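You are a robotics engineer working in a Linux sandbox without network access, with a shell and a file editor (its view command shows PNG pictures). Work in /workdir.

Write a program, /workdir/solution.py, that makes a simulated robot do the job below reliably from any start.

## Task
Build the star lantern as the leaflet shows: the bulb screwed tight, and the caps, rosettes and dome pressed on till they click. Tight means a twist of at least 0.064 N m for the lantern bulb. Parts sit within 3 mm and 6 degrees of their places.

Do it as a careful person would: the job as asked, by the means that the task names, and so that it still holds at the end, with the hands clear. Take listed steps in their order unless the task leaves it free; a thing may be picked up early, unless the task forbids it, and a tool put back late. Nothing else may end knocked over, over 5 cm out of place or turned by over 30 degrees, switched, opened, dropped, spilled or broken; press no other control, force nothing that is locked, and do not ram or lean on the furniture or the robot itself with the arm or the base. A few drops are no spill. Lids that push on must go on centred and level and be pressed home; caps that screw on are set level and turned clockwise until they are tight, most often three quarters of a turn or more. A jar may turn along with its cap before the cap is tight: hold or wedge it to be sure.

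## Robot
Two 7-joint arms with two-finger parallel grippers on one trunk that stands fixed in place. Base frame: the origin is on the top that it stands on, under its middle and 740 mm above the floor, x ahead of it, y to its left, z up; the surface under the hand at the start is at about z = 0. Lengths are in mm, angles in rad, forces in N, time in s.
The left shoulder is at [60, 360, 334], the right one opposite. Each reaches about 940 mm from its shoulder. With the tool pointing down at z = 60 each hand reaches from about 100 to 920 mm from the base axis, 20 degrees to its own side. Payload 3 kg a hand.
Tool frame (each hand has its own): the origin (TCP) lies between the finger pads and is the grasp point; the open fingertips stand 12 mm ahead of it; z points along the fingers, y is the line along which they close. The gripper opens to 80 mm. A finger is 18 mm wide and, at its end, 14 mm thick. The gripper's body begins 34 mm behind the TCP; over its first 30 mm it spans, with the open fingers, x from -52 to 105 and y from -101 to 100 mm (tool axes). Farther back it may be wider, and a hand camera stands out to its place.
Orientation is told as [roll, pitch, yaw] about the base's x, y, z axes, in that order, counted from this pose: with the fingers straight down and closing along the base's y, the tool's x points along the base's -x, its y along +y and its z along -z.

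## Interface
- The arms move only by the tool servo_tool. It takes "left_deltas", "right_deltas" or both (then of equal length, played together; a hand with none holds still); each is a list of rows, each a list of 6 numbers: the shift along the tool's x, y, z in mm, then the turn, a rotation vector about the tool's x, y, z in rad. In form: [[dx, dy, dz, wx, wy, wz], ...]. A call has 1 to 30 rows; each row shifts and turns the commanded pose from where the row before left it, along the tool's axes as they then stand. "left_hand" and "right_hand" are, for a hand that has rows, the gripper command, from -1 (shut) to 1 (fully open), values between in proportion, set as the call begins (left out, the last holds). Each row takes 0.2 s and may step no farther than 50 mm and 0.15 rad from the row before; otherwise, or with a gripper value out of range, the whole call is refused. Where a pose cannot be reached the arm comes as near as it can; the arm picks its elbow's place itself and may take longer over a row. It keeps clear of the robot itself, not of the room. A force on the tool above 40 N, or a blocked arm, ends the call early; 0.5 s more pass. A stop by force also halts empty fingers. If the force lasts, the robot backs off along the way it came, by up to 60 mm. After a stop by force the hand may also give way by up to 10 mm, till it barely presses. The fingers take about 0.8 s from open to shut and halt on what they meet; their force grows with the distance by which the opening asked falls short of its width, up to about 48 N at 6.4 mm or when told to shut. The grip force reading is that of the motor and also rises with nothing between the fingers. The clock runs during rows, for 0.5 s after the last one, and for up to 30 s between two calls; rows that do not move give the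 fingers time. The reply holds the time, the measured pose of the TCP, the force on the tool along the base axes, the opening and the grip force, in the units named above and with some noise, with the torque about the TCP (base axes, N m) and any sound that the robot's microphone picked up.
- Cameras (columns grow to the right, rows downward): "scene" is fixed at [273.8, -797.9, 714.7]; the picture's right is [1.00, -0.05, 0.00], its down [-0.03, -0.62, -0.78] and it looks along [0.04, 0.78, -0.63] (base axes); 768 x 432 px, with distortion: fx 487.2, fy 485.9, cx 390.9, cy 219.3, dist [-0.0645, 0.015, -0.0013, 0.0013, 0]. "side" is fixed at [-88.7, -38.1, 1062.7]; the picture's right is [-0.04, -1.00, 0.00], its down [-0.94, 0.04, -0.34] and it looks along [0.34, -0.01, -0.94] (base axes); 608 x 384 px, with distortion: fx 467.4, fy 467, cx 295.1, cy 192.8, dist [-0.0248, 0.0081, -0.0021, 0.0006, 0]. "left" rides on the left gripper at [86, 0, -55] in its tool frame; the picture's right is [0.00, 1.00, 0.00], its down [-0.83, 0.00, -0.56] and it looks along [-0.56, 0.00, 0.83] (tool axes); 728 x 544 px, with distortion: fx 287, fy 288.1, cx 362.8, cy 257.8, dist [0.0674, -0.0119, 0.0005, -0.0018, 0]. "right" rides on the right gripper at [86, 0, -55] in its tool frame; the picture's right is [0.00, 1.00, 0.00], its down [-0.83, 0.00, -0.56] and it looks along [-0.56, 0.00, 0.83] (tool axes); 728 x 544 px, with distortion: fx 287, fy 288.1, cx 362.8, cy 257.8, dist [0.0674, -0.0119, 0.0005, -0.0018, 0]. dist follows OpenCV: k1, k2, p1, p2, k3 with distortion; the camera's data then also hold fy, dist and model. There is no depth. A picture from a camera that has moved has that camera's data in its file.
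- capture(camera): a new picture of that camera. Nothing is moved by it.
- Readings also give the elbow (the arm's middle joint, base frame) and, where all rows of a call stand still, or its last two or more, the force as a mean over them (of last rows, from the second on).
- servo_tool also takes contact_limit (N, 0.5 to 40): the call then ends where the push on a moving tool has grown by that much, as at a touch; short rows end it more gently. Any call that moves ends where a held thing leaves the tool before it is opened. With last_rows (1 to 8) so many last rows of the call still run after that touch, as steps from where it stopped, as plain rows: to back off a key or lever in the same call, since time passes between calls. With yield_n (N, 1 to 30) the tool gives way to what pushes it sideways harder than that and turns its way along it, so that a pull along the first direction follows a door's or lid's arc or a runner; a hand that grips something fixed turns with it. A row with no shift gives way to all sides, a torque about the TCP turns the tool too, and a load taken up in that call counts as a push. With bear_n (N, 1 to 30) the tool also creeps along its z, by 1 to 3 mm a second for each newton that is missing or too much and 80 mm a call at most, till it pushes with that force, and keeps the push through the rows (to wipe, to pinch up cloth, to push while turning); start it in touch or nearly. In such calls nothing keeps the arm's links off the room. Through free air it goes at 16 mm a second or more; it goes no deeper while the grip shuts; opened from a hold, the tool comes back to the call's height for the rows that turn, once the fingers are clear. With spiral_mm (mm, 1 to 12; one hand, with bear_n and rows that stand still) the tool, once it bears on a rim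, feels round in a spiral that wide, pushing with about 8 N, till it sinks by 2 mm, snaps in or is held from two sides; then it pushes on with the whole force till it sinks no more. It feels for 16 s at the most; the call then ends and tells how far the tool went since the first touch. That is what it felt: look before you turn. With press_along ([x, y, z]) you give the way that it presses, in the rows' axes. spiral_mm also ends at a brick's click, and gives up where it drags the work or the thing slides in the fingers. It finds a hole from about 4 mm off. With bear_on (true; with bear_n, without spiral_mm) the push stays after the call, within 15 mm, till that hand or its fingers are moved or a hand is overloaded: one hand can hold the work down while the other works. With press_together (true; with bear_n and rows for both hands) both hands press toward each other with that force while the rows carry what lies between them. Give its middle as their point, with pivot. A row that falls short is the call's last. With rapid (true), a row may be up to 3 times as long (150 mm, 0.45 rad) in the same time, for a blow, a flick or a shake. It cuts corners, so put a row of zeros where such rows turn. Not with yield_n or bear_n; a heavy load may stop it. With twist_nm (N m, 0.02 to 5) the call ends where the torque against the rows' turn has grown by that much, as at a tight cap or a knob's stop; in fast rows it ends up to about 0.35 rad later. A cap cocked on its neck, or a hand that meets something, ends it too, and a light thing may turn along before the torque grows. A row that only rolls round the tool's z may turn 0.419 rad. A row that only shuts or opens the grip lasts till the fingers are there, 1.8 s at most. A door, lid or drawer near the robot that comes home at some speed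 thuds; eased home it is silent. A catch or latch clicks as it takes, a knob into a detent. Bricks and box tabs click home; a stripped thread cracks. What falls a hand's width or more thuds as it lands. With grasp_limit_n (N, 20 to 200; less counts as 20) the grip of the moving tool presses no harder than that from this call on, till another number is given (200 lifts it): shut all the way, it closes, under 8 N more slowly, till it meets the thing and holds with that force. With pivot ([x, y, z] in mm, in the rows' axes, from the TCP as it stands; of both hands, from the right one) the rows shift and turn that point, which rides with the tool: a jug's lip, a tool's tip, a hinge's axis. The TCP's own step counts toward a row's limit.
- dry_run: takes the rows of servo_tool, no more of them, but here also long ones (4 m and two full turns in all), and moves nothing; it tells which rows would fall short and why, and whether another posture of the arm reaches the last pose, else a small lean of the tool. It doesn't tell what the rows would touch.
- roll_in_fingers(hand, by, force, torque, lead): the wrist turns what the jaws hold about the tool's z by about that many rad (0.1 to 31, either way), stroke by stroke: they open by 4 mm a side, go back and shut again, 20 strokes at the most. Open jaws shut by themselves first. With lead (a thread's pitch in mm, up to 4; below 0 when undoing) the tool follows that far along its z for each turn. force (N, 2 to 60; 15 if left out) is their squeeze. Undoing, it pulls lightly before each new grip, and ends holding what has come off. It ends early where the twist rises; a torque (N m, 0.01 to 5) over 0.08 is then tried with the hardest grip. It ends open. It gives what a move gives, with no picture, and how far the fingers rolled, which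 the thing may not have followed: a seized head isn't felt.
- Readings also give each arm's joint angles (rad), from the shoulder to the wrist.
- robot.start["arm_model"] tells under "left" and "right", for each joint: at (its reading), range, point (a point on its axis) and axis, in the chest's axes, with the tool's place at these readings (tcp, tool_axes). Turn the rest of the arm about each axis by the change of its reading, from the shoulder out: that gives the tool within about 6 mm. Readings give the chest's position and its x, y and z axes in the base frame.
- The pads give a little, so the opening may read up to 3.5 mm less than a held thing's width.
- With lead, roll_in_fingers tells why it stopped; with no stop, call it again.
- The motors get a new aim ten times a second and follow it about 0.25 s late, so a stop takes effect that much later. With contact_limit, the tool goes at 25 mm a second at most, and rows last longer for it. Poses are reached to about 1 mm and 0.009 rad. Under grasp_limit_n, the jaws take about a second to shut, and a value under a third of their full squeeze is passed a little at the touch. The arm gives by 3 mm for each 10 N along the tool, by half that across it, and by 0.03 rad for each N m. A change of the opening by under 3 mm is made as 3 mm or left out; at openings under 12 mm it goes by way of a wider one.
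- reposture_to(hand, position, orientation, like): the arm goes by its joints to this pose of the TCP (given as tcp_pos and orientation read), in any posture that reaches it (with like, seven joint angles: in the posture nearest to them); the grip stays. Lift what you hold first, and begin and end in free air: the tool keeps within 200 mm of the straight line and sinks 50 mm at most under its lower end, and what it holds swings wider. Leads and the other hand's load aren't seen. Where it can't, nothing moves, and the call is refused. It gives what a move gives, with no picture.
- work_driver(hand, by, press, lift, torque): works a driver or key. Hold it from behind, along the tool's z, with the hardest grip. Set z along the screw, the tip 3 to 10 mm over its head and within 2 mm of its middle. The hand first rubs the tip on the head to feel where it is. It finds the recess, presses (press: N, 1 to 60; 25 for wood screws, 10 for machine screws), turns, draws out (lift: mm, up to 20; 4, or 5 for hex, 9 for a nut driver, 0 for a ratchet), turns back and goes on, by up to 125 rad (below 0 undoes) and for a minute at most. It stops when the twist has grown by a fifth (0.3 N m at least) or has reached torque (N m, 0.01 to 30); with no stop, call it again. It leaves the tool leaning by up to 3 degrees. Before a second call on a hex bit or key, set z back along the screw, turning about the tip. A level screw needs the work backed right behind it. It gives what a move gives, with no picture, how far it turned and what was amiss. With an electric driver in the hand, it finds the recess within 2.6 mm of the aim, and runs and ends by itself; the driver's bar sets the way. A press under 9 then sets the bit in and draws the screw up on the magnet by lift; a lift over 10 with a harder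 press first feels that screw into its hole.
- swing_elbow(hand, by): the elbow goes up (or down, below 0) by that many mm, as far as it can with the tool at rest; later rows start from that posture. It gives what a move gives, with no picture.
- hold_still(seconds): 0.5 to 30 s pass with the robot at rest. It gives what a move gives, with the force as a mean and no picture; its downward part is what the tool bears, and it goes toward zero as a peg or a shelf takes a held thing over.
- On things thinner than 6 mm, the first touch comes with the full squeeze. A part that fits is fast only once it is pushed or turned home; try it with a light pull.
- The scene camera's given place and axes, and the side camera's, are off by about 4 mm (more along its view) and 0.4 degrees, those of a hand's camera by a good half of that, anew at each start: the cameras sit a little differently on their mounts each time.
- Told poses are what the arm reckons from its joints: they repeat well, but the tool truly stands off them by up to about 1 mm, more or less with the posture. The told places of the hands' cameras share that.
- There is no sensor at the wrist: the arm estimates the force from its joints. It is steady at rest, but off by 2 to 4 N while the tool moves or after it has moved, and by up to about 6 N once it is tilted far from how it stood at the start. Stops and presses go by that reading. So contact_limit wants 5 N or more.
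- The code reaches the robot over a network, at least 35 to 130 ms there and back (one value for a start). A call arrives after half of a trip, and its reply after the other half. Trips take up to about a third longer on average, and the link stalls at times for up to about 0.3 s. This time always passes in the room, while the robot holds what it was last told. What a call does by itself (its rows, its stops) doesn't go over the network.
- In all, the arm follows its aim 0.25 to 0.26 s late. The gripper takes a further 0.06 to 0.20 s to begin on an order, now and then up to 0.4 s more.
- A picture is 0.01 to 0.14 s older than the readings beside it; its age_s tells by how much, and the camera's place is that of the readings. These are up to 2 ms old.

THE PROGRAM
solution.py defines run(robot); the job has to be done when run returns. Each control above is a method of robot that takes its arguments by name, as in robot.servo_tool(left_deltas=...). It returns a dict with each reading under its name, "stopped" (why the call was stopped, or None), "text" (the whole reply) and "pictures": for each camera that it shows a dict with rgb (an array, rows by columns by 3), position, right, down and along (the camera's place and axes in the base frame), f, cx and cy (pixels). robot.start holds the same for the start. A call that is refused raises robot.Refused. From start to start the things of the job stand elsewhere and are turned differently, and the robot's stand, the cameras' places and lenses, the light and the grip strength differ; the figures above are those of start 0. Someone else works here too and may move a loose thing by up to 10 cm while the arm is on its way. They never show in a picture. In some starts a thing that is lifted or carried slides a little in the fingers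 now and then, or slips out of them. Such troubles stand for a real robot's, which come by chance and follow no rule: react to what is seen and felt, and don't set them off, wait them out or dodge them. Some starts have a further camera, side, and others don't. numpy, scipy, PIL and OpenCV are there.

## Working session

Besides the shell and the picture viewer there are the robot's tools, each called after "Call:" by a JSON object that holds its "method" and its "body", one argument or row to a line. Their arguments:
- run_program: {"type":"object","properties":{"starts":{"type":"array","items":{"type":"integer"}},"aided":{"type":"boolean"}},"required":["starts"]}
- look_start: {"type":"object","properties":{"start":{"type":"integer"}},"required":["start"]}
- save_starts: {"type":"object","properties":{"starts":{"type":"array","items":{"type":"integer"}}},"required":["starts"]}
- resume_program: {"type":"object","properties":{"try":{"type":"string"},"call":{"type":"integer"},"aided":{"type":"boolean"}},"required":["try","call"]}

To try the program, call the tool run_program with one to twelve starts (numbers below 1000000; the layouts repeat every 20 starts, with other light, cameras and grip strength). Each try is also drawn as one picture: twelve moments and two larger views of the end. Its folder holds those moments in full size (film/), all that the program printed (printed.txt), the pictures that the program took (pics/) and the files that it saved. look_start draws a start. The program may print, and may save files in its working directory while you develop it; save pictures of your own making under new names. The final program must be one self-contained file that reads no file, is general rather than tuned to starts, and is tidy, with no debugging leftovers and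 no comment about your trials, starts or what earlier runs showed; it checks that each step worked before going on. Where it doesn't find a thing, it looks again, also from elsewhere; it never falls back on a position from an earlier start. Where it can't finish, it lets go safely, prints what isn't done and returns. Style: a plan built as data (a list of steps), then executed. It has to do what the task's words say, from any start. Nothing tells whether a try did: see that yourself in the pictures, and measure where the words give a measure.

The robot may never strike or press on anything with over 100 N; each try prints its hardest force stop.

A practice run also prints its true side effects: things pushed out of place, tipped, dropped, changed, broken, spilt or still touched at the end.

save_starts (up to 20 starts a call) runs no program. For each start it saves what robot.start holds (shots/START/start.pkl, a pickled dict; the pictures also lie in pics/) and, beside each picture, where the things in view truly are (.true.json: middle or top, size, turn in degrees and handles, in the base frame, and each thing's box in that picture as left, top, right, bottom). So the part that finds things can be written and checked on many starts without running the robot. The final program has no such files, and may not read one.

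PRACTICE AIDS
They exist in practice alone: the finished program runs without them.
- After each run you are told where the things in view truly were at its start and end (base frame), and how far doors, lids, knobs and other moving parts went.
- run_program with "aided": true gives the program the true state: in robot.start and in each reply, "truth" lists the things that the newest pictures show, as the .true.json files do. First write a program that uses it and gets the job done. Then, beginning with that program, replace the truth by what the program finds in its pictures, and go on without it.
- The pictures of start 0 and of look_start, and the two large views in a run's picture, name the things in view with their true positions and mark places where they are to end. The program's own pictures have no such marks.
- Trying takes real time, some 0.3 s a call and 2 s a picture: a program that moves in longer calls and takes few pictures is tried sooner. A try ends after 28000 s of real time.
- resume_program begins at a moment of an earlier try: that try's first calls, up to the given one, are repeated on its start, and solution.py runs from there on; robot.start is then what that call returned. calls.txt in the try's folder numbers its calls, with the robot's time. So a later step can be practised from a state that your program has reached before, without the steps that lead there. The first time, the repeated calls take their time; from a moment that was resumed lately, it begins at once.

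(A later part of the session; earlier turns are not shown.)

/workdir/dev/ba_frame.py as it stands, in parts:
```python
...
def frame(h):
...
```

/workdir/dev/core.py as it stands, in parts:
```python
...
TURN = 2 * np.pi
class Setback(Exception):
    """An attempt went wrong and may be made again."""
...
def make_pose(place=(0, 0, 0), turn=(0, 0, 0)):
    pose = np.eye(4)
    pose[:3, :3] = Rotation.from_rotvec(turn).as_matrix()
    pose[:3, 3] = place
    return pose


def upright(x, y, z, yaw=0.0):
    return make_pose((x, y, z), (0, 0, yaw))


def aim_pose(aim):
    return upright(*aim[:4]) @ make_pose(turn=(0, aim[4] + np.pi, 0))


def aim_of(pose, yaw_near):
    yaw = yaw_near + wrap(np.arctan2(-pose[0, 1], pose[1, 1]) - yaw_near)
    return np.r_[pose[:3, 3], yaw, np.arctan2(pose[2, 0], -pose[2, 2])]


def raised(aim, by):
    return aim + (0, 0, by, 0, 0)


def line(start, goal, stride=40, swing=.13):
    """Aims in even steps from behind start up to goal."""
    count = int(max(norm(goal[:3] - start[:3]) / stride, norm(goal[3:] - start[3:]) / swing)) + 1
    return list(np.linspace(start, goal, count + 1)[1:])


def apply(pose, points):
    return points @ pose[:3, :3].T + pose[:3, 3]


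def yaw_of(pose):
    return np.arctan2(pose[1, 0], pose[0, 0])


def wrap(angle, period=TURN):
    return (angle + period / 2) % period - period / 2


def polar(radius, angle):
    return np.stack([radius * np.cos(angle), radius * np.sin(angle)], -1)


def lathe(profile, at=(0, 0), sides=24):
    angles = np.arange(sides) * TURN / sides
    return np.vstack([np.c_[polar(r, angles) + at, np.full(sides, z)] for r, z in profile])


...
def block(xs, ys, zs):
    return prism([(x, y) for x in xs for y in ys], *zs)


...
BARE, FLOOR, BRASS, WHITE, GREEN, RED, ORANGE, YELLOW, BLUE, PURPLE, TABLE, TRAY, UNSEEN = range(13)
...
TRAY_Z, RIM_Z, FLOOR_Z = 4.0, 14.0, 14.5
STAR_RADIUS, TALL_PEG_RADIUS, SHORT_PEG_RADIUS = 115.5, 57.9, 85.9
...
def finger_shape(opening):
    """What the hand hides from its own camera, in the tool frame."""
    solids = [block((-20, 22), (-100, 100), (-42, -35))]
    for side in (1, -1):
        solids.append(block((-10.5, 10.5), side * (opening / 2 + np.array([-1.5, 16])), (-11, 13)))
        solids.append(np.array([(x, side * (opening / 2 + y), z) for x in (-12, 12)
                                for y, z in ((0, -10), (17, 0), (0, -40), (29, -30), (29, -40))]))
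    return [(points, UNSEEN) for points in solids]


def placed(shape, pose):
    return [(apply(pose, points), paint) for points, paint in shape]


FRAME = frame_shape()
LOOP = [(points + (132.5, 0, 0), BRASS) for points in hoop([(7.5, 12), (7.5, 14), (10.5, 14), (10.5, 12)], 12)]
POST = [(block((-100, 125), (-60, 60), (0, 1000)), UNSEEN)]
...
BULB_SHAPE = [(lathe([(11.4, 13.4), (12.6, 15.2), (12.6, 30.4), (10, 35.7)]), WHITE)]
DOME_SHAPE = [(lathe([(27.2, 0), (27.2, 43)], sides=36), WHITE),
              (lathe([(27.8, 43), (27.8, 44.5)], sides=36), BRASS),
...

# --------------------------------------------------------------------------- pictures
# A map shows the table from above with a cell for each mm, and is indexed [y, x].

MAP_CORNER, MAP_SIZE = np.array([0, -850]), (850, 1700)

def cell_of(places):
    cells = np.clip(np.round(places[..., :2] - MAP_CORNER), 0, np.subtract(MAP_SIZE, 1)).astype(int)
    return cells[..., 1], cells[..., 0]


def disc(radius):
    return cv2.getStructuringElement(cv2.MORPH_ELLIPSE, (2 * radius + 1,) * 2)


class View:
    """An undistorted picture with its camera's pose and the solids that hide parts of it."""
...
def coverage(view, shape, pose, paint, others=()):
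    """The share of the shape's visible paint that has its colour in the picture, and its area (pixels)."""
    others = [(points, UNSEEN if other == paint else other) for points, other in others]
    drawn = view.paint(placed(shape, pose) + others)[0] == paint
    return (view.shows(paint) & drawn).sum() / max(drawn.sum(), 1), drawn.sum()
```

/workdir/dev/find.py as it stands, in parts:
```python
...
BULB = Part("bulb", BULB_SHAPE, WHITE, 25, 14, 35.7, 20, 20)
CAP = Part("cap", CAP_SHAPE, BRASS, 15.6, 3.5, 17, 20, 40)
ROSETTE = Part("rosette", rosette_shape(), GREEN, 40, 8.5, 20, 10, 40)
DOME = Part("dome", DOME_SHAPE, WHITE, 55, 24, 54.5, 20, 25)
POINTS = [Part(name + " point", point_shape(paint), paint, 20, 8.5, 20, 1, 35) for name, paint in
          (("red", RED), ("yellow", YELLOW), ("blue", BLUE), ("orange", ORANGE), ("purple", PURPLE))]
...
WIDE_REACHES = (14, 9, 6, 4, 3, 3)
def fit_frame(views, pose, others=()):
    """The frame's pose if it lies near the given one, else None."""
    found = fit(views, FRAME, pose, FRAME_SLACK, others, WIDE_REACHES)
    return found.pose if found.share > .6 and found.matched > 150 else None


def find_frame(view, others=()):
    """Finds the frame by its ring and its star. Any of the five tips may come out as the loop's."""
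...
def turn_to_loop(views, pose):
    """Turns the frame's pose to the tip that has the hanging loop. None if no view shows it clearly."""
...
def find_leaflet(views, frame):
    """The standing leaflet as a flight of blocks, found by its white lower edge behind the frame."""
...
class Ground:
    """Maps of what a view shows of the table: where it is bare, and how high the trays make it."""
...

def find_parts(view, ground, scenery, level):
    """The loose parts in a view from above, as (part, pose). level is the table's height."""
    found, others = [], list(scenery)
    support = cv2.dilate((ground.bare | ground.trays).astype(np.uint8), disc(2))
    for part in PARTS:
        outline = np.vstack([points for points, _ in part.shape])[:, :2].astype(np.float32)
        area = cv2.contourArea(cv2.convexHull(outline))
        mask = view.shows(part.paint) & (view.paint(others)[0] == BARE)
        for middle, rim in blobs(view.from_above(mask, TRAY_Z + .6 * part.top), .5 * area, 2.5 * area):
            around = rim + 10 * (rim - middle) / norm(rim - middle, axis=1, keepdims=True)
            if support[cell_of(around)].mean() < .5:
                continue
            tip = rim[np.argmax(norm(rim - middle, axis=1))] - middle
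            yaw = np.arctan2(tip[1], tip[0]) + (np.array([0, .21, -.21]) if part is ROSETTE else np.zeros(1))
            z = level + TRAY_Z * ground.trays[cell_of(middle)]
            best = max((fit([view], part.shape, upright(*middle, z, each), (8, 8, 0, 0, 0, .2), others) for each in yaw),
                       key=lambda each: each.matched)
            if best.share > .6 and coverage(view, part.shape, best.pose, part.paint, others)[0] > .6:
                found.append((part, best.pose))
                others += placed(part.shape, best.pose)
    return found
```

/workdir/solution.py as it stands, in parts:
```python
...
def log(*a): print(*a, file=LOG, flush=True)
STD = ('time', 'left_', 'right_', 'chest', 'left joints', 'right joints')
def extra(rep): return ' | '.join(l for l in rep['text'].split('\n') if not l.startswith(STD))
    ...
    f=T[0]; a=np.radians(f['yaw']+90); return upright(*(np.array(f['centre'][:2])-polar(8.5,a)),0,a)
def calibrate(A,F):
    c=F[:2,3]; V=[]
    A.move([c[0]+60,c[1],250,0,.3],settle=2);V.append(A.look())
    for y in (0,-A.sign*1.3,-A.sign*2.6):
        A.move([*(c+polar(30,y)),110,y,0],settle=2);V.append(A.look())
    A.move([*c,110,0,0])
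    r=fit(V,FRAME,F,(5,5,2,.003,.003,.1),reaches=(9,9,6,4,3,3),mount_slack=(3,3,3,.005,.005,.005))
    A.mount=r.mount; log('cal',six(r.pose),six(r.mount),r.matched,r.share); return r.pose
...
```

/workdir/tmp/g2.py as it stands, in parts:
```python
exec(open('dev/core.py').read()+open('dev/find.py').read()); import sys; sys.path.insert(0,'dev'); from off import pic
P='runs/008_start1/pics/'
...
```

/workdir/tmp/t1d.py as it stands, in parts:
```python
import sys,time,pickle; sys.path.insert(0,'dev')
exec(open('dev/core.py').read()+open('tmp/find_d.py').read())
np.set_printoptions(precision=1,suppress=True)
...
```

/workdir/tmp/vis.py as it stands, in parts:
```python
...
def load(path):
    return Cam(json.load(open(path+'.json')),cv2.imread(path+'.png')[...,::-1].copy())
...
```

```bash
cd /workdir && python3 - <<'E'
s=open('dev/core.py').read()
a=s.index("DOME_SHAPE"); b=s.index("\n\n\n# --------------------------------------------------------------------------- pictures")
s=s[:a]+'''DOME_SHAPE = [(lathe(profile, sides=36), paint) for profile, paint in (
    ([(27.6, 0), (27.6, 1.5)], BRASS), ([(27, 2.5), (27, 45)], WHITE), ([(27.8, 45), (27.8, 46.5)], BRASS),
    ([(26.4, 46.5), (22.5, 50.4), (15, 52.5), (5, 53.5)], WHITE))]'''+s[b:]
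s=s.replace("block((-20, 22), (-100, 100), (-42, -35))","block((-20, 22), (-100, 100), (-70, -35))")
open('dev/core.py','w').write(s)
s=open('dev/find.py').read()
s=s.replace("best.share > .6 and coverage","best.share > .4 and coverage").replace("55, 24, 54.5","55, 24, 54")
open('dev/find.py','w').write(s)
E
cat > dev/arm.py <<'E'
# --------------------------------------------------------------------------- clearance

def filled(xs, ys, zs, step):
    axes = [np.linspace(low, high, int(abs(high - low) / step) + 2) for low, high in (xs, ys, zs)]
    return np.stack(np.meshgrid(*axes), -1).reshape(-1, 3)


HAND_POINTS = np.vstack([filled((-23, 31), (-102, 102), (-95, -34), 8), filled((-53, -23), (-32, 32), (-100, -36), 8),
                         filled((31, 106), (-25, 25), (-85, -36), 8), filled((-62, 62), (-62, 62), (-320, -100), 30)])
FINGER_POINTS = np.vstack([filled((-9, 9), (0, 14), (0, 12), 4), filled((-10, 10), (0, 21), (-12, 0), 5),
                           filled((-12, 12), (0, 29), (-34, -12), 6)])


def hand_points(opening, load=None):
    """Points that fill the hand and what it holds, in the tool frame."""
    finger = FINGER_POINTS + (0, opening / 2, 0)
    points = [HAND_POINTS, finger, finger * (1, -1, 1)]
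    if load:
        points += [corners for corners, _ in placed(load.part.shape, load.pose)]
        points.append(apply(load.pose, lathe([(6, 0)], sides=6)))
    return np.vstack(points)


def tip_drop(lean):
    """How far the lowest corner of the fingers lies under the TCP."""
    return 12 * np.cos(lean) + 9 * abs(np.sin(lean))


class Obstacles:
    """A map of heights that the hand has to stay above."""
    MARGINS = (2, 5, 9)

    def __init__(self, ground, solids):
        heights = ground.heights.copy()
        for points, _ in sorted(solids, key=lambda solid: solid[0][:, 2].max()):
            outline = cv2.convexHull(np.round(points[:, :2] - MAP_CORNER).astype(np.int32))
            cv2.fillConvexPoly(heights, outline, float(points[:, 2].max()))
        self.widened = [cv2.dilate(heights, disc(margin)) for margin in self.MARGINS]

    def margin(self, points, aims, headroom=1):
        """The sideways room (mm) that the points keep at all the aims; 0 if they touch something."""
        places = np.vstack([apply(aim_pose(aim), points) for aim in aims])
        cells, z = cell_of(places), places[:, 2] - headroom
        return max([0] + [margin for margin, heights in zip(self.MARGINS, self.widened) if (z > heights[cells]).all()])


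# --------------------------------------------------------------------------- arms

Load = namedtuple("Load", "part pose")
STILL = [[0.0] * 6]


class Arm:
    """One arm with its gripper and camera."""

    def __init__(self, robot, side):
        model = robot.start["arm_model"][side]
        self.robot, self.side, self.sign = robot, side, 1 if side == "left" else -1
        self.shoulder = np.add(model["point"][1], robot.start["chest position"])
        self.yaw_range = np.add(model["range"][6], (.35, -.35))
        self.mount, self.level, self.calibrated = np.eye(4), 0.0, False
        self.aim, self.load, self.clicks = np.zeros(5), None, 0
        self.read(robot.start)

    def read(self, reply):
        side = self.side
        self.pose = make_pose(reply[side + "_tcp_pos"])
        self.pose[:3, :3] = Rotation.from_euler("xyz", reply[side + "_orientation"]).as_matrix() * (-1, 1, -1)
        self.aim = aim_of(self.pose, self.azimuth(self.pose[:2, 3]) + self.yaw_range.mean())
        self.opening, self.push = reply[side + "_gripper_width"], reply[side + "_ft_force"][2]
        heard = [text for text in reply["text"].splitlines() if text.startswith("heard")]
        self.clicks += any("snap" in text or "click" in text for text in heard)
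        return reply

    # What the arm can reach

    def azimuth(self, place):
        return np.arctan2(place[1] - self.shoulder[1], place[0] - self.shoulder[0])

    def aim_for(self, pose):
        """The aim for a pose of the tool, with the yaw that the wrist can take."""
        return aim_of(pose, self.azimuth(pose[:2, 3]) + self.yaw_range.mean())

    def twist(self, aim):
        return aim[3] - self.azimuth(aim)

    def stretch(self, aim):
        """About how far the wrist is from the shoulder. The elbow folds no closer than 213 mm."""
        back = -aim_pose(aim)[:3, 2]
        inward = np.r_[-polar(1, self.azimuth(aim)), 0]
        inward -= back * (back @ inward)
        return norm(aim[:3] + 210 * back + 88 * inward / norm(inward) - self.shoulder)

    def may_reach(self, aim):
        return self.yaw_range[0] < self.twist(aim) < self.yaw_range[1] and self.stretch(aim) > 205

    def outward(self, aim):
        """The aim, moved away from the arm's foot until the elbow has room."""
        aim = aim.copy()
        while self.stretch(aim) < 232:
            aim[:2] += polar(5, self.azimuth(aim))
        return aim

    def reaches(self, *ways):
        """Whether the robot expects to get along these ways, one after the other."""
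        aims = [aim for way in ways for aim in way[::-1][::-(-len(way) * len(ways) // 28)][::-1]]
        try:
            reply = self.robot.dry_run(**{self.side + "_deltas": self.rows(aims)})
        except self.robot.Refused:
            return False
        return "every row is in reach" in reply["text"]

    # Moving

    def rows(self, aims):
        poses = [self.pose] + [aim_pose(aim) for aim in aims]
        steps = [inv(before) @ after for before, after in zip(poses, poses[1:])]
        return [[*step[:3, 3].tolist(), *Rotation.from_matrix(step[:3, :3]).as_rotvec().tolist()] for step in steps]

    def servo(self, rows, opening=None, **options):
        options[self.side + "_deltas"] = rows
        if opening is not None:
            options[self.side + "_hand"] = float(np.clip(opening / 40 - 1, -1, 1))
        return self.read(self.robot.servo_tool(**options))

    def move(self, aims, stride=45, **options):
        """Moves through the aims in straight lines. Returns why it was stopped, or None."""
        aims = [step for start, goal in zip([self.aim, *aims], aims) for step in line(start, goal, stride, .135)]
        rows = self.rows(aims) + STILL
        for first in range(0, len(rows), 30):
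            reply = self.servo(rows[first:first + 30], **options)
            if reply["stopped"] or "out of reach" in reply["text"]:
                return reply["stopped"] or "out of reach"
        return None

    def go(self, aims, **options):
        """Moves through free air, and makes sure that the hand and its load arrive."""
        stopped = self.move(aims, **options)
        if not stopped and norm(self.aim[:3] - aims[-1][:3]) > 2.5:
            stopped = self.move(aims[-1:], **options)
        self.check_load()
        if stopped or norm(self.aim[:3] - aims[-1][:3]) > 4:
            raise Setback("the %s hand didn't get where it was sent" % self.side)

    def lower(self, goal, limit=8):
        """Goes toward the goal till something is touched. Returns how far above it the hand stopped."""
        self.move([goal], stride=3, contact_limit=limit)
        self.check_load()
        return self.aim[2] - goal[2]

    def press(self, force, lowest):
        """Pushes down in short steps till a click, the force or the lowest height, then eases off."""
        clicks, rest, aimed = self.clicks, self.push, self.aim[2]
        while self.clicks == clicks and self.push - rest < force and self.aim[2] > lowest and aimed > lowest - 20:
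            if self.move([raised(self.aim, -1.5)]):
                return
            aimed -= 1.5
        self.move([raised(self.aim, self.aim[2] - aimed)])

    def wiggle(self, centre, force=10):
        """Bears down while a held part is rocked about its upright axis and moved in a small circle."""
        pivot = upright(*centre[:3, 3])
        turns = [upright(*polar(.7, k * TURN / 6), 0, np.sin(k * TURN / 8) * (.02 + k / 400)) for k in range(24)]
        aims = [self.aim_for(pivot @ turn @ inv(pivot) @ self.pose) for turn in turns] + [self.aim]
        self.servo(STILL * 2 + self.rows(aims), bear_n=force, press_along=(-self.pose[2, :3]).tolist())
        self.check_load()

    # Fingers and camera

    def open(self, opening):
        self.load = None
        self.servo(STILL * 3, opening)

    def shut(self, squeeze):
        self.servo(STILL * 7, 0, grasp_limit_n=squeeze)

    def check_load(self):
        if self.load and self.opening < self.load.part.width - 5:
            name, self.load = self.load.part.name, None
            raise Setback("the %s left the fingers" % name)

    def carried(self):
        return placed(self.load.part.shape, self.pose @ self.load.pose) if self.load else []

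    def look(self):
        picture = self.robot.capture(camera=self.side)["pictures"][self.side]
        return View(picture, self.mount, placed(finger_shape(self.opening), self.pose))


E
cat > dev/job.py <<'E'
# --------------------------------------------------------------------------- the job

# seat: the part's pose on the frame. clear: how far over its seat it is free of everything.
# side: the arm that fetches it. fasten: what is done once it has been lowered to its seat.
Step = namedtuple("Step", "name part seat clear side fasten")

ATTEMPTS = 10
LEANS = np.radians([0, 12, 22, 30, 36, 42, 48])
STEEPEST_SEATING = np.radians(37)
MARGIN_COSTS = {2: 1.2, 5: .4, 9: 0}
FINGER_PLAY = 11


class Job:
    """The two arms and what is known about the table."""

    def __init__(self, robot):
        self.robot = robot
        self.arms = {side: Arm(robot, side) for side in ("right", "left")}
        self.frame = self.ground = None
        self.leaflet, self.done, self.failed_grasps = [], [], []
        self.loose = {side: [] for side in self.arms}

    # What is where

    def lantern(self):
        """The frame with the parts that are on it."""
        solids = FRAME + [solid for step in self.done for solid in placed(step.part.shape, step.seat)]
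        return placed(solids, self.frame)

    def scenery(self):
        return self.lantern() + placed(LOOP, self.frame) + self.leaflet

    def obstacles(self, *left_out):
        loose = [solid for found in self.loose.values() for part, pose in found
                 if not any(pose is other for other in left_out) for solid in placed(part.shape, pose)]
        return Obstacles(self.ground, self.scenery() + POST + loose)

    def follow_frame(self, view, hiding=(), search=False):
        """Brings the frame's pose up to date. With search, it may have been moved far."""
        pose = fit_frame([view], self.frame, self.lantern()[len(FRAME):] + list(hiding))
        if pose is None and search:
            pose = find_frame(view, hiding)
            if pose is not None:
                turned = turn_to_loop([view], pose)
                change = yaw_of(self.frame) - yaw_of(pose)
                pose = pose @ upright(0, 0, 0, change - wrap(change, TURN / 5)) if turned is None else turned
        if pose is not None:
            self.frame = pose
        return pose is not None

    @staticmethod
    def lookouts(arm):
        """Aims from which the camera looks straight down, first on the arm's own tray."""
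        places = ((420, 280, 0), (400, 60, 0), (400, 470, 0), (520, 330, .3), (330, 160, -.7))
        return [np.array([x, arm.sign * y, 300, arm.sign * yaw, .6]) for x, y, yaw in places]

    def survey(self, arm, lookout):
        self.travel(arm, lookout, opening=None if arm.load else 80)
        view = arm.look()
        frame_seen = self.follow_frame(view, arm.carried(), search=True)
        self.ground = Ground(view, self.scenery() + arm.carried())
        self.loose[arm.side] = find_parts(view, self.ground, self.scenery() + arm.carried(), arm.level)
        return frame_seen

    def get_bearings(self):
        """Finds the frame, its loop and the leaflet."""
        for arm in self.arms.values():
            arm.go([np.r_[arm.aim[:2], 350, arm.aim[3:]]])
        self.park(self.arms["left"])
        views = []
        for lookouts in zip(*(self.lookouts(arm) for arm in self.arms.values())):
            for arm, lookout in zip(self.arms.values(), lookouts):
                arm.go([lookout], opening=80)
                views.append(arm.look())
                self.park(arm)
            for view in views[::-1]:
                pose = find_frame(view)
                self.frame = None if pose is None else turn_to_loop(views, pose)
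                if self.frame is not None:
                    self.leaflet = find_leaflet(views, self.frame)
                    self.ground = Ground(view, self.scenery())
                    return
        raise Setback("the frame and its loop weren't found")

    def calibrate(self, arm):
        """Learns how the camera sits on the hand by looking at the frame from several sides."""
        views = []
        for lookout in self.lookouts(arm):
            if self.survey(arm, lookout):
                break
        middle = self.frame[:2, 3]
        aims = [[*middle + (60, 0), 250, 0, .3]]
        aims += [[*middle + polar(30, yaw), 115, yaw, 0] for yaw in np.array([0, -1.3, -2.6]) * arm.sign]
        for aim in map(arm.outward, np.array(aims)):
            way = self.route(arm, self.obstacles(), hand_points(80), arm.aim, aim)
            if way and arm.reaches(way):
                arm.go(way)
                views.append(arm.look())
        if len(views) < 2:
            raise Setback("the frame can't be looked at closely")
        found = fit(views, FRAME, self.frame, (5, 5, 2, .003, .003, .1), self.lantern()[len(FRAME):],
                    (9, 9, 6, 4, 3, 3), (3, 3, 3, .005, .005, .005))
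        if found.share < .65:
            raise Setback("the frame didn't look the same from all sides")
        self.frame, arm.mount, arm.level, arm.calibrated = found.pose, found.mount, found.pose[2, 3], True

    # Getting about

    @staticmethod
    def route(arm, obstacles, points, start, goal):
        """The lowest clear way up from start, across, and down to goal. None if there is none."""
        for height in (70, 95, 120, 160, 220, 300):
            first, last = (arm.outward(np.r_[aim[:2], max(aim[2], height), aim[3:]]) for aim in (start, goal))
            across = [arm.outward(aim) for aim in line(first, last)]
            ends = line(start, first, 10) + line(last, goal, 10)
            fine = [aim for pair in zip([first] + across, across) for aim in line(*pair, 12, .08)]
            if obstacles.margin(points, fine, headroom=8) >= 9 and obstacles.margin(points, ends):
                return [first, *across, goal]
        return None

    def travel(self, arm, goal, obstacles=None, opening=None):
        points = hand_points(max(opening or 0, arm.opening), arm.load)
        way = self.route(arm, obstacles or self.obstacles(), points, arm.aim, goal)
        arm.go(way or [arm.outward(np.r_[aim[:2], 320, aim[3:]]) for aim in (arm.aim, goal)] + [goal], opening=opening)

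    def park(self, arm):
        goal = np.array([340, arm.sign * 570, 330, 0, 0])
        if norm(arm.aim - goal) > 10:
            if arm.aim[2] < 280:
                self.travel(arm, goal)
            else:
                arm.go([arm.outward(aim) for aim in line(arm.aim, goal)])

    # Choosing a grasp

    @staticmethod
    def grasps(arm, part, pose, obstacles):
        """Aims at which the hand can grip a part, the best first."""
        points, choices = hand_points(part.width + FINGER_PLAY), []
        for lean in LEANS[:1] if part is BULB else LEANS:
            for yaw in np.arange(0, TURN - .01, TURN / (10 if part is ROSETTE else 20)):
                place = pose[:3, 3] + (0, 0, part.tips + tip_drop(lean))
                aim = arm.aim_for(aim_pose([*place, yaw_of(pose) + yaw, lean]))
                if arm.may_reach(aim) and (lean == 0 or abs(arm.twist(aim)) < 1.25):
                    margin = obstacles.margin(points, [aim])
                    if margin:
                        cramped = max(0, 225 - arm.stretch(aim)) / 20
                        choices.append((3 * lean + .25 * abs(arm.twist(aim)) + MARGIN_COSTS[margin] + cramped, aim))
        return choices

    def seatings(self, arm, step, hold, obstacles):
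        """Aims at which a part held so lies on its seat, the best first."""
        points, choices = hand_points(step.part.width + FINGER_PLAY), []
        for yaw in np.arange(step.part.turns) * TURN / step.part.turns:
            aim = arm.aim_for(self.frame @ step.seat @ upright(0, 0, 0, yaw) @ inv(hold))
            natural = aim[4] < .15 or aim[4] < STEEPEST_SEATING and abs(arm.twist(aim)) < 1.25
            if natural and arm.may_reach(aim) and arm.stretch(raised(aim, step.clear)) > 225:
                margin = obstacles.margin(points, [aim], headroom=.5)
                if margin:
                    choices.append((.25 * abs(arm.twist(aim)) + MARGIN_COSTS[margin], aim))
        return sorted(choices, key=lambda choice: choice[0])

    def choose_grasp(self, arm, part, pose, obstacles, step=None):
        """The best grasp with its way there: if possible, one from which the step's seat can be reached."""
        choices = []
        for cost, aim in self.grasps(arm, part, pose, obstacles):
            cost += sum(norm(aim[:3] - other[:3]) < 20 and norm(aim[3:] - other[3:]) < .4 for other in self.failed_grasps)
            seatings = self.seatings(arm, step, inv(aim_pose(aim)) @ pose, obstacles) if step else []
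            choices.append((cost + (seatings[0][0] if seatings else 4), aim))
        points = hand_points(part.width + FINGER_PLAY)
        for _, aim in sorted(choices, key=lambda choice: choice[0])[:40]:
            hover = raised(aim, part.top - part.tips + 6)
            outlook = arm.outward(np.r_[hover[:2] + polar(50 * (aim[4] < .3), aim[3]), 105, aim[3:]])
            ways = [self.route(arm, obstacles, points, *ends) for ends in ((arm.aim, outlook), (outlook, hover))]
            if all(ways) and arm.reaches(*ways, [aim - (*polar(3, arm.azimuth(aim)), 0, 0, 0)], [hover]):
                return aim, ways
        return None

    # Handling parts

    def find(self, arm, part):
        """The poses of the loose parts of a kind, the easiest to reach first."""
        for lookout in self.lookouts(arm):
            self.survey(arm, lookout)
            poses = [pose for other, pose in self.loose[arm.side] if other is part]
            if poses:
                return sorted(poses, key=lambda pose: -norm(pose[:2, 3] - arm.shoulder[:2]))
        raise Setback("no %s was found" % part.name)

    def pick(self, arm, part, pose, grasp, ways):
        """Takes a part, after two closer looks on the way to it."""
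        others = self.scenery() + [solid for other, place in self.loose[arm.side] if place is not pose
                                   for solid in placed(other.shape, place)]
        self.loose[arm.side] = [found for found in self.loose[arm.side] if found[1] is not pose]
        hand, views = inv(pose) @ aim_pose(grasp), []

        def look_again(guess, reaches):
            views.append(arm.look())
            found = fit(views, part.shape, guess, (6, 6, 1, 0, 0, .1 * (part.turns < 20)), others, reaches)
            if found.share < .5 or coverage(views[-1], part.shape, found.pose, part.paint, others)[0] < .5 * (part.paint != WHITE):
                raise Setback("the %s isn't where it was" % part.name)
            return found.pose

        arm.go(ways[0], opening=part.width + FINGER_PLAY)
        pose = look_again(pose, WIDE_REACHES)
        correction = arm.aim_for(pose @ hand) - grasp
        arm.go([aim + correction for aim in ways[1]], stride=20)
        pose = look_again(pose, WIDE_REACHES[1:])
        grasp = arm.aim_for(pose @ hand)
        self.failed_grasps.append(grasp)
        arm.go([np.r_[grasp[:2], arm.aim[2], grasp[3:]]])
        if arm.lower(grasp) > 2:
            raise Setback("the fingers met something beside the %s" % part.name)
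        arm.shut(part.squeeze)
        if abs(arm.opening - part.width) > 3.5:
            raise Setback("the fingers didn't close on the %s" % part.name)
        hold = inv(arm.pose) @ pose
        hold[1, 3] = 0
        arm.load = Load(part, hold)
        arm.go([raised(arm.aim, part.top - part.tips + 6)], stride=10)
        self.failed_grasps.pop()

    def set_down(self, arm):
        """Puts the load on bare table, where the hand can take it again from straight above."""
        part, hold = arm.load
        obstacles, points = self.obstacles(), hand_points(part.width + FINGER_PLAY)
        room = cv2.distanceTransform(self.ground.bare.astype(np.uint8), cv2.DIST_L2, 5)
        spots = (np.argwhere(room[::10, ::10] > 25) * 10)[:, ::-1] + MAP_CORNER
        spots = spots[np.abs(norm(spots - arm.shoulder[:2], axis=1) - 440) < 130]
        for spot in sorted(spots, key=lambda spot: norm(spot - arm.aim[:2]) - 8 * min(room[cell_of(spot)], 60))[:60]:
            yaw = yaw_of(arm.pose @ hold) + arm.azimuth(spot) - arm.aim[3]
            aim = arm.aim_for(upright(*spot, arm.level, yaw) @ inv(hold))
            hover = raised(aim, part.top + 6)
            if obstacles.margin(points, [aim]) >= 9 and obstacles.margin(points, [np.r_[aim[:4], 0]]) >= 9:
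                way = self.route(arm, obstacles, hand_points(part.width, arm.load), arm.aim, hover)
                if way and arm.reaches(way, [aim]):
                    arm.go(way)
                    arm.lower(raised(aim, -4), limit=6)
                    self.release(arm, part)
                    return
        raise Setback("there is no room to put the %s down" % part.name)

    @staticmethod
    def release(arm, part):
        arm.open(part.width + FINGER_PLAY)
        arm.go([raised(arm.aim, part.top - part.tips + 8)], stride=10)

    def fetch(self, arm, step):
        """Takes a part for the step. A neighbour that is in the hand's way is first put aside."""
        poses = self.find(arm, step.part)
        for pose in poses:
            choice = self.choose_grasp(arm, step.part, pose, self.obstacles(pose), step)
            if choice:
                return self.pick(arm, step.part, pose, *choice)
        neighbours = sorted(self.loose[arm.side], key=lambda found: norm(found[1][:2, 3] - poses[0][:2, 3]))
        for part, pose in neighbours[1:5]:
            if self.choose_grasp(arm, step.part, poses[0], self.obstacles(poses[0], pose)):
                choice = self.choose_grasp(arm, part, pose, self.obstacles(pose))
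                if choice:
                    self.pick(arm, part, pose, *choice)
                    return self.set_down(arm)
        raise Setback("the %s can't be gripped where it is" % step.part.name)

    def see_load(self, arm, view):
        """Measures how the load sits in the fingers, which let it slide but not move along their closing."""
        part, pose = arm.load.part, arm.pose @ arm.load.pose
        grip = upright(*pose[:2, 3], arm.aim[2] - 5, arm.aim[3])
        slack = (1.5, .2, 1.5, .002, .02, .05 * (part.turns < 20))
        found = fit([view], placed(part.shape, inv(grip) @ pose), grip, slack, self.lantern(), WIDE_REACHES)
        if found.share > .6 and found.matched > 15:
            arm.load = Load(part, inv(arm.pose) @ found.pose @ inv(grip) @ pose)

    def seat_aim(self, arm, step):
        """The aim nearest to the hand's yaw at which the load lies on its seat."""
        turns = np.arange(step.part.turns) * TURN / step.part.turns
        aims = [arm.aim_for(self.frame @ step.seat @ upright(0, 0, 0, yaw) @ inv(arm.load.pose)) for yaw in turns]
        return min(aims, key=lambda aim: abs(aim[3] - arm.aim[3]))

    def bring(self, arm, step):
        """Carries the load over its seat. False if the seat can't be reached with this grip."""
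        obstacles = self.obstacles()
        for _, aim in self.seatings(arm, step, arm.load.pose, obstacles):
            way = self.route(arm, obstacles, hand_points(arm.opening, arm.load), arm.aim, raised(aim, step.clear))
            if way and arm.reaches(way, [aim]):
                arm.go(way)
                return True
        return False

    def insert(self, arm, step):
        """Lines the load up by sight and lowers it onto its seat."""
        view = arm.look()
        if not self.follow_frame(view, arm.carried()):
            raise Setback("the frame isn't where it was")
        self.see_load(arm, view)
        goal = self.seat_aim(arm, step)
        for _ in range(3):
            arm.go([raised(goal, step.clear - 3)])
            if norm(arm.aim[:2] - goal[:2]) < .6:
                break
        arm.lower(raised(goal, -2))
        return goal

    def height_on_seat(self, arm, step):
        """How far the load stands above its seat. Makes sure by sight that it is in line with the seat."""
        if not self.follow_frame(arm.look(), arm.carried()):
            raise Setback("the frame isn't where it was")
        offset = (inv(self.frame @ step.seat) @ arm.pose @ arm.load.pose)[:3, 3]
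        if norm(offset[:2]) > 3:
            raise Setback("the %s missed its seat" % step.name)
        return offset[2]

    def feel_top(self, arm, step, opening=0):
        """Touches the top of the step's part with the fingertips. Returns how much too high it stands."""
        seat = self.frame @ step.seat
        obstacles, points = self.obstacles(), hand_points(opening)
        aims = [arm.aim_for(aim_pose([*seat[:2, 3], seat[2, 3] + step.part.top + 12, arm.aim[3] + turn, 0]))
                for turn in (0, .6, -.6, 1.2, -1.2, 1.8, -1.8)]
        for aim in aims:
            if arm.may_reach(aim) and obstacles.margin(points, [raised(aim, 10)]):
                arm.go([np.r_[arm.aim[:2], max(arm.aim[2], aim[2] + 16), arm.aim[3:]], raised(aim, 16)])
                arm.servo(STILL * 5, opening, grasp_limit_n=20)
                return arm.lower(raised(aim, -4), limit=6) - 4
        raise Setback("the top of the %s can't be reached" % step.name)

    # Fastening

    def screw(self, arm, step):
        """Turns the bulb in until it is tight."""
        if self.height_on_seat(arm, step) > 10:
            raise Setback("the bulb stands on the socket's rim")
        arm.load = None
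        for _ in range(4):
            reply = arm.read(self.robot.roll_in_fingers(hand=arm.side, by=9, force=10, torque=.08, lead=2))
            if "torque asked for" in (reply["stopped"] or ""):
                break
        else:
            raise Setback("the bulb doesn't get tight")
        self.release(arm, step.part)
        self.follow_frame(arm.look(), placed(step.part.shape, self.frame @ step.seat))
        if abs(self.feel_top(arm, step)) > 2.5:
            raise Setback("the bulb isn't down in its socket")
        arm.go([raised(arm.aim, 15)])

    def settle(self, arm, step):
        """Works a star point down between the ribs of its cell."""
        height = self.height_on_seat(arm, step)
        if height > 20:
            raise Setback("the %s stands on top of its peg" % step.name)
        for _ in range(3):
            if height > 2.5:
                arm.wiggle(arm.pose @ arm.load.pose)
                height = self.height_on_seat(arm, step)
        if height > 2.5:
            raise Setback("the %s rests on the ribs" % step.name)
        self.release(arm, step.part)

    def click(self, arm, step):
        """Presses a part home, first in the grip and then, if need be, with the fingertips."""
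        seat_z = (self.frame @ step.seat)[2, 3]
        if arm.clicks == 0:
            self.height_on_seat(arm, step)
            arm.press(24, seat_z + step.part.tips + tip_drop(arm.aim[4]) - 2.5)
        self.release(arm, step.part)
        for force in (30, 45):
            if arm.clicks == 0:
                self.feel_top(arm, step)
                arm.press(force, seat_z + step.part.top + 12 - 3)
                arm.go([raised(arm.aim, 15)])
        if arm.clicks == 0:
            raise Setback("the %s didn't click" % step.name)

    # Carrying out the plan

    def attempt(self, arm, step):
        """One go at a step. False if it only put a part down in a better place."""
        if not arm.calibrated:
            self.calibrate(arm)
        if arm.load:
            self.survey(arm, self.lookouts(arm)[0])
        else:
            self.fetch(arm, step)
        if not arm.load:
            return False
        if arm.load.part is not step.part or not self.bring(arm, step):
            self.set_down(arm)
            return False
        arm.clicks = 0
        self.insert(arm, step)
        step.fasten(self, arm, step)
        return True

    def back_off(self, arm):
        """Gets the hand away from whatever it was doing."""
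        if not arm.load:
            arm.open(min(80, arm.opening + FINGER_PLAY))
        arm.move([raised(arm.aim, 15), arm.outward(raised(arm.aim, 60))], stride=15)

    def carry_out(self, step):
        arm = self.arms[step.side]
        for other in self.arms.values():
            if other is not arm:
                self.park(other)
        self.failed_grasps = []
        for _ in range(ATTEMPTS):
            try:
                if self.attempt(arm, step):
                    self.done.append(step)
                    return True
            except Setback as setback:
                print("%s: %s" % (step.name, setback))
                self.back_off(arm)
        return False


def make_plan():
    """The leaflet's steps, in its order."""
    def on_peg(radius, fifths, z, yaw=0.0):
        return upright(0, 0, 0, fifths * TURN / 5) @ upright(radius, 0, z, yaw)

    plan = [Step("bulb", BULB, upright(0, 0, FLOOR_Z), 32, "right", Job.screw)]
    plan += [Step(POINTS[k].name, POINTS[k], on_peg(TALL_PEG_RADIUS, k, FLOOR_Z), 35, "left", Job.settle)
             for k in (0, 2, 4, 3, 1)]
    plan += [Step("cap %d" % (k + 1), CAP, on_peg(TALL_PEG_RADIUS, k, FLOOR_Z + 20), 15, "right", Job.click)
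             for k in range(5)]
    plan += [Step("rosette %d" % (k + 1), ROSETTE, on_peg(SHORT_PEG_RADIUS, k + .5, FLOOR_Z, TURN / 20), 17, "right",
                  Job.click) for k in range(5)]
    return plan + [Step("dome", DOME, upright(0, 0, FLOOR_Z), 43, "left", Job.click)]


def run(robot):
    plan, job = make_plan(), Job(robot)
    try:
        job.get_bearings()
        for step in plan:
            if not job.carry_out(step):
                break
        for arm in job.arms.values():
            job.park(arm)
    except Setback as setback:
        print(setback)
    missing = [step.name for step in plan[len(job.done):]]
    print("Not done: " + ", ".join(missing) if missing else "The lantern is built.")
E
cat > dev/dbg.py <<'E'


# ---- development helpers
import pickle, re, time, traceback
LOG = open('log.txt', 'w')
np.set_printoptions(precision=2, suppress=True, linewidth=200)
def log(*a): print(re.sub(' +', ' ', ' '.join(map(str, a))).replace('[ ', '[').replace(' ]', ']'), file=LOG, flush=True)
STD = ('time', 'left_', 'right_', 'chest', 'left joints', 'right joints', 'stops so far')
def extra(rep): return ' | '.join(l for l in rep['text'].split('\n') if not l.startswith(STD)).replace('the force on the tool changed by as much as was asked; the commanded pose now lies on the row\'s line, as far along as the tool got', 'TOUCH')
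def six(T): return np.r_[T[:3, 3], np.degrees(Rotation.from_matrix(T[:3, :3]).as_rotvec())]
N = [0]
_read = Arm.read
def read(self, reply):
    _read(self, reply)
    s = self.side
    log(f". #{N[0]} {reply['time']:.1f} {s[0]} {self.aim} w{self.opening} g{reply[s+'_finger_force']} F{np.array(reply[s+'_ft_force'])} {extra(reply)}")
    return reply
Arm.read = read
_fit = fit
def fit(views, shape, pose, slack, *a, **k):
    r = _fit(views, shape, pose, slack, *a, **k)
    who = sys._getframe(1).f_code.co_name
    if who not in ('<genexpr>', 'find_parts'):
        log(f"~ #{N[0]} {who} {six(r.pose)} d{six(inv(pose) @ r.pose)} n{r.matched} s{r.share:.2f}")
    return r
import sys
def traced(name, show=lambda self, r, a: ''):
    f = getattr(Job, name); static = isinstance(Job.__dict__[name], staticmethod)
    def g(*a, **k):
        t = time.process_time(); log('>', name, *[x.name for x in a if isinstance(x, (Step, Part))])
        try: r = f(*a, **k)
        except Setback as e: log('! SETBACK', name, e); raise
        x = show(a[0], r, a)
        if x: log('<', name, x, f'cpu{time.process_time()-t:.1f}')
        return r
    setattr(Job, name, staticmethod(g) if static else g)
traced('survey', lambda s, r, a: f"{r} " + ' '.join(f"{p.name[:3]}({T[0,3]:.0f},{T[1,3]:.0f})" for p, T in s.loose[a[1].side]))
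traced('choose_grasp', lambda s, r, a: str(r and r[0]))
traced('height_on_seat', lambda s, r, a: str(six(inv(s.frame @ a[2].seat) @ a[1].pose @ a[1].load.pose)))
traced('feel_top', lambda s, r, a: f'{r:.1f}')
traced('calibrate', lambda s, r, a: f'{six(a[1].mount)} level {a[1].level:.2f}')
traced('bring', lambda s, r, a: str(r))
for n in ('pick', 'set_down', 'insert', 'screw', 'settle', 'click', 'carry_out'): traced(n)
class Counted:
    def __init__(self, robot): self._r = robot
    def __getattr__(self, n):
        f = getattr(self._r, n)
        if n in ('start', 'Refused'): return f
        def g(**k):
            N[0] += 1
            try: r = f(**k)
            except self._r.Refused as e: log('! REFUSED', n, e); raise
            if n == 'dry_run' and 'every row' not in r['text']: log('? dry', r['text'][:140].replace('\n', ' '))
            return r
        return g
_run = run
def run(robot): _run(Counted(robot))
E
cat > mk.sh <<'E'
#!/bin/bash
# mk.sh [final|extra.py]
cd /workdir
if [ "$1" = final ]; then cat dev/core.py dev/find.py dev/arm.py dev/job.py > solution.py; else cat dev/core.py dev/find.py dev/arm.py dev/job.py dev/dbg.py $1 > solution.py; fi
python3 -m py_compile solution.py && wc -l solution.py
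E
chmod +x mk.sh; ./mk.sh
```

```text
1137 solution.py
```

Call:
{"method": "run_program", "body": {
  "starts": [1]
}}

```text
start 1: the program ran to its end; ended at 289 s after 152 calls; force stops 0; side effects: none; picture: runs/009_start1/film.png
truly, at the start (base frame, mm): lantern frame middle [331.0, -36.0, 22.0], turned -89.0 degrees; red star point middle [403.0, 227.0, 14.0], turned -91.0 degrees; yellow star point middle [253.0, 369.0, 14.0], turned -109.0 degrees; blue star point middle [422.0, 330.0, 14.0], turned -96.0 degrees; orange star point middle [242.0, 260.0, 14.0], turned -87.0 degrees; purple star point middle [337.0, 352.0, 14.0], turned -106.0 degrees; brass cap middle [277.0, -254.0, 13.0], turned -85.0 degrees; brass cap middle [230.0, -294.0, 13.0], turned -85.0 degrees; brass cap middle [281.0, -329.0, 13.0], turned -85.0 degrees; brass cap middle [238.0, -373.0, 13.0], turned -85.0 degrees; brass cap middle [291.0, -404.0, 13.0], turned -85.0 degrees; green rosette middle [411.0, -245.0, 14.0], turned -85.0 degrees; green rosette middle [420.0, -314.0, 14.0], turned -68.0 degrees; green rosette middle [342.0, -253.0, 14.0], turned -51.0 degrees; green rosette middle [346.0, -323.0, 14.0], turned -34.0 degrees; green rosette middle [355.0, -393.0, 14.0], turned -17.0 degrees
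truly, at the end (base frame, mm): lantern frame middle [330.0, -35.0, 22.0], turned -89.0 degrees; red star point middle [403.0, 227.0, 14.0], turned -91.0 degrees; yellow star point middle [253.0, 369.0, 14.0], turned -109.0 degrees; blue star point middle [422.0, 330.0, 14.0], turned -96.0 degrees; orange star point middle [242.0, 260.0, 14.0], turned -87.0 degrees; purple star point middle [337.0, 352.0, 14.0], turned -106.0 degrees; brass cap middle [277.0, -254.0, 13.0], turned -85.0 degrees; brass cap middle [230.0, -294.0, 13.0], turned -85.0 degrees; brass cap middle [281.0, -329.0, 13.0], turned -85.0 degrees; brass cap middle [238.0, -373.0, 13.0], turned -85.0 degrees; brass cap middle [291.0, -404.0, 13.0], turned -85.0 degrees; green rosette middle [411.0, -245.0, 14.0], turned -85.0 degrees; green rosette middle [420.0, -314.0, 14.0], turned -68.0 degrees; green rosette middle [342.0, -253.0, 14.0], turned -51.0 degrees; green rosette middle [346.0, -323.0, 14.0], turned -34.0 degrees; green rosette middle [355.0, -393.0, 14.0], turned -17.0 degrees
bulb: the bulb doesn't get tight
bulb: no bulb was found
bulb: the bulb can't be gripped where it is
bulb: no bulb was found
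bulb: no bulb was found
bulb: no bulb was found
bulb: no bulb was found
bulb: no bulb was found
bulb: no bulb was found
bulb: no bulb was found
Not done: bulb, red point, blue point, purple point, orange point, yellow point, cap 1, cap 2, cap 3, cap 4, cap 5, rosette 1, rosette 2, rosette 3, rosette 4, rosette 5, dome
```

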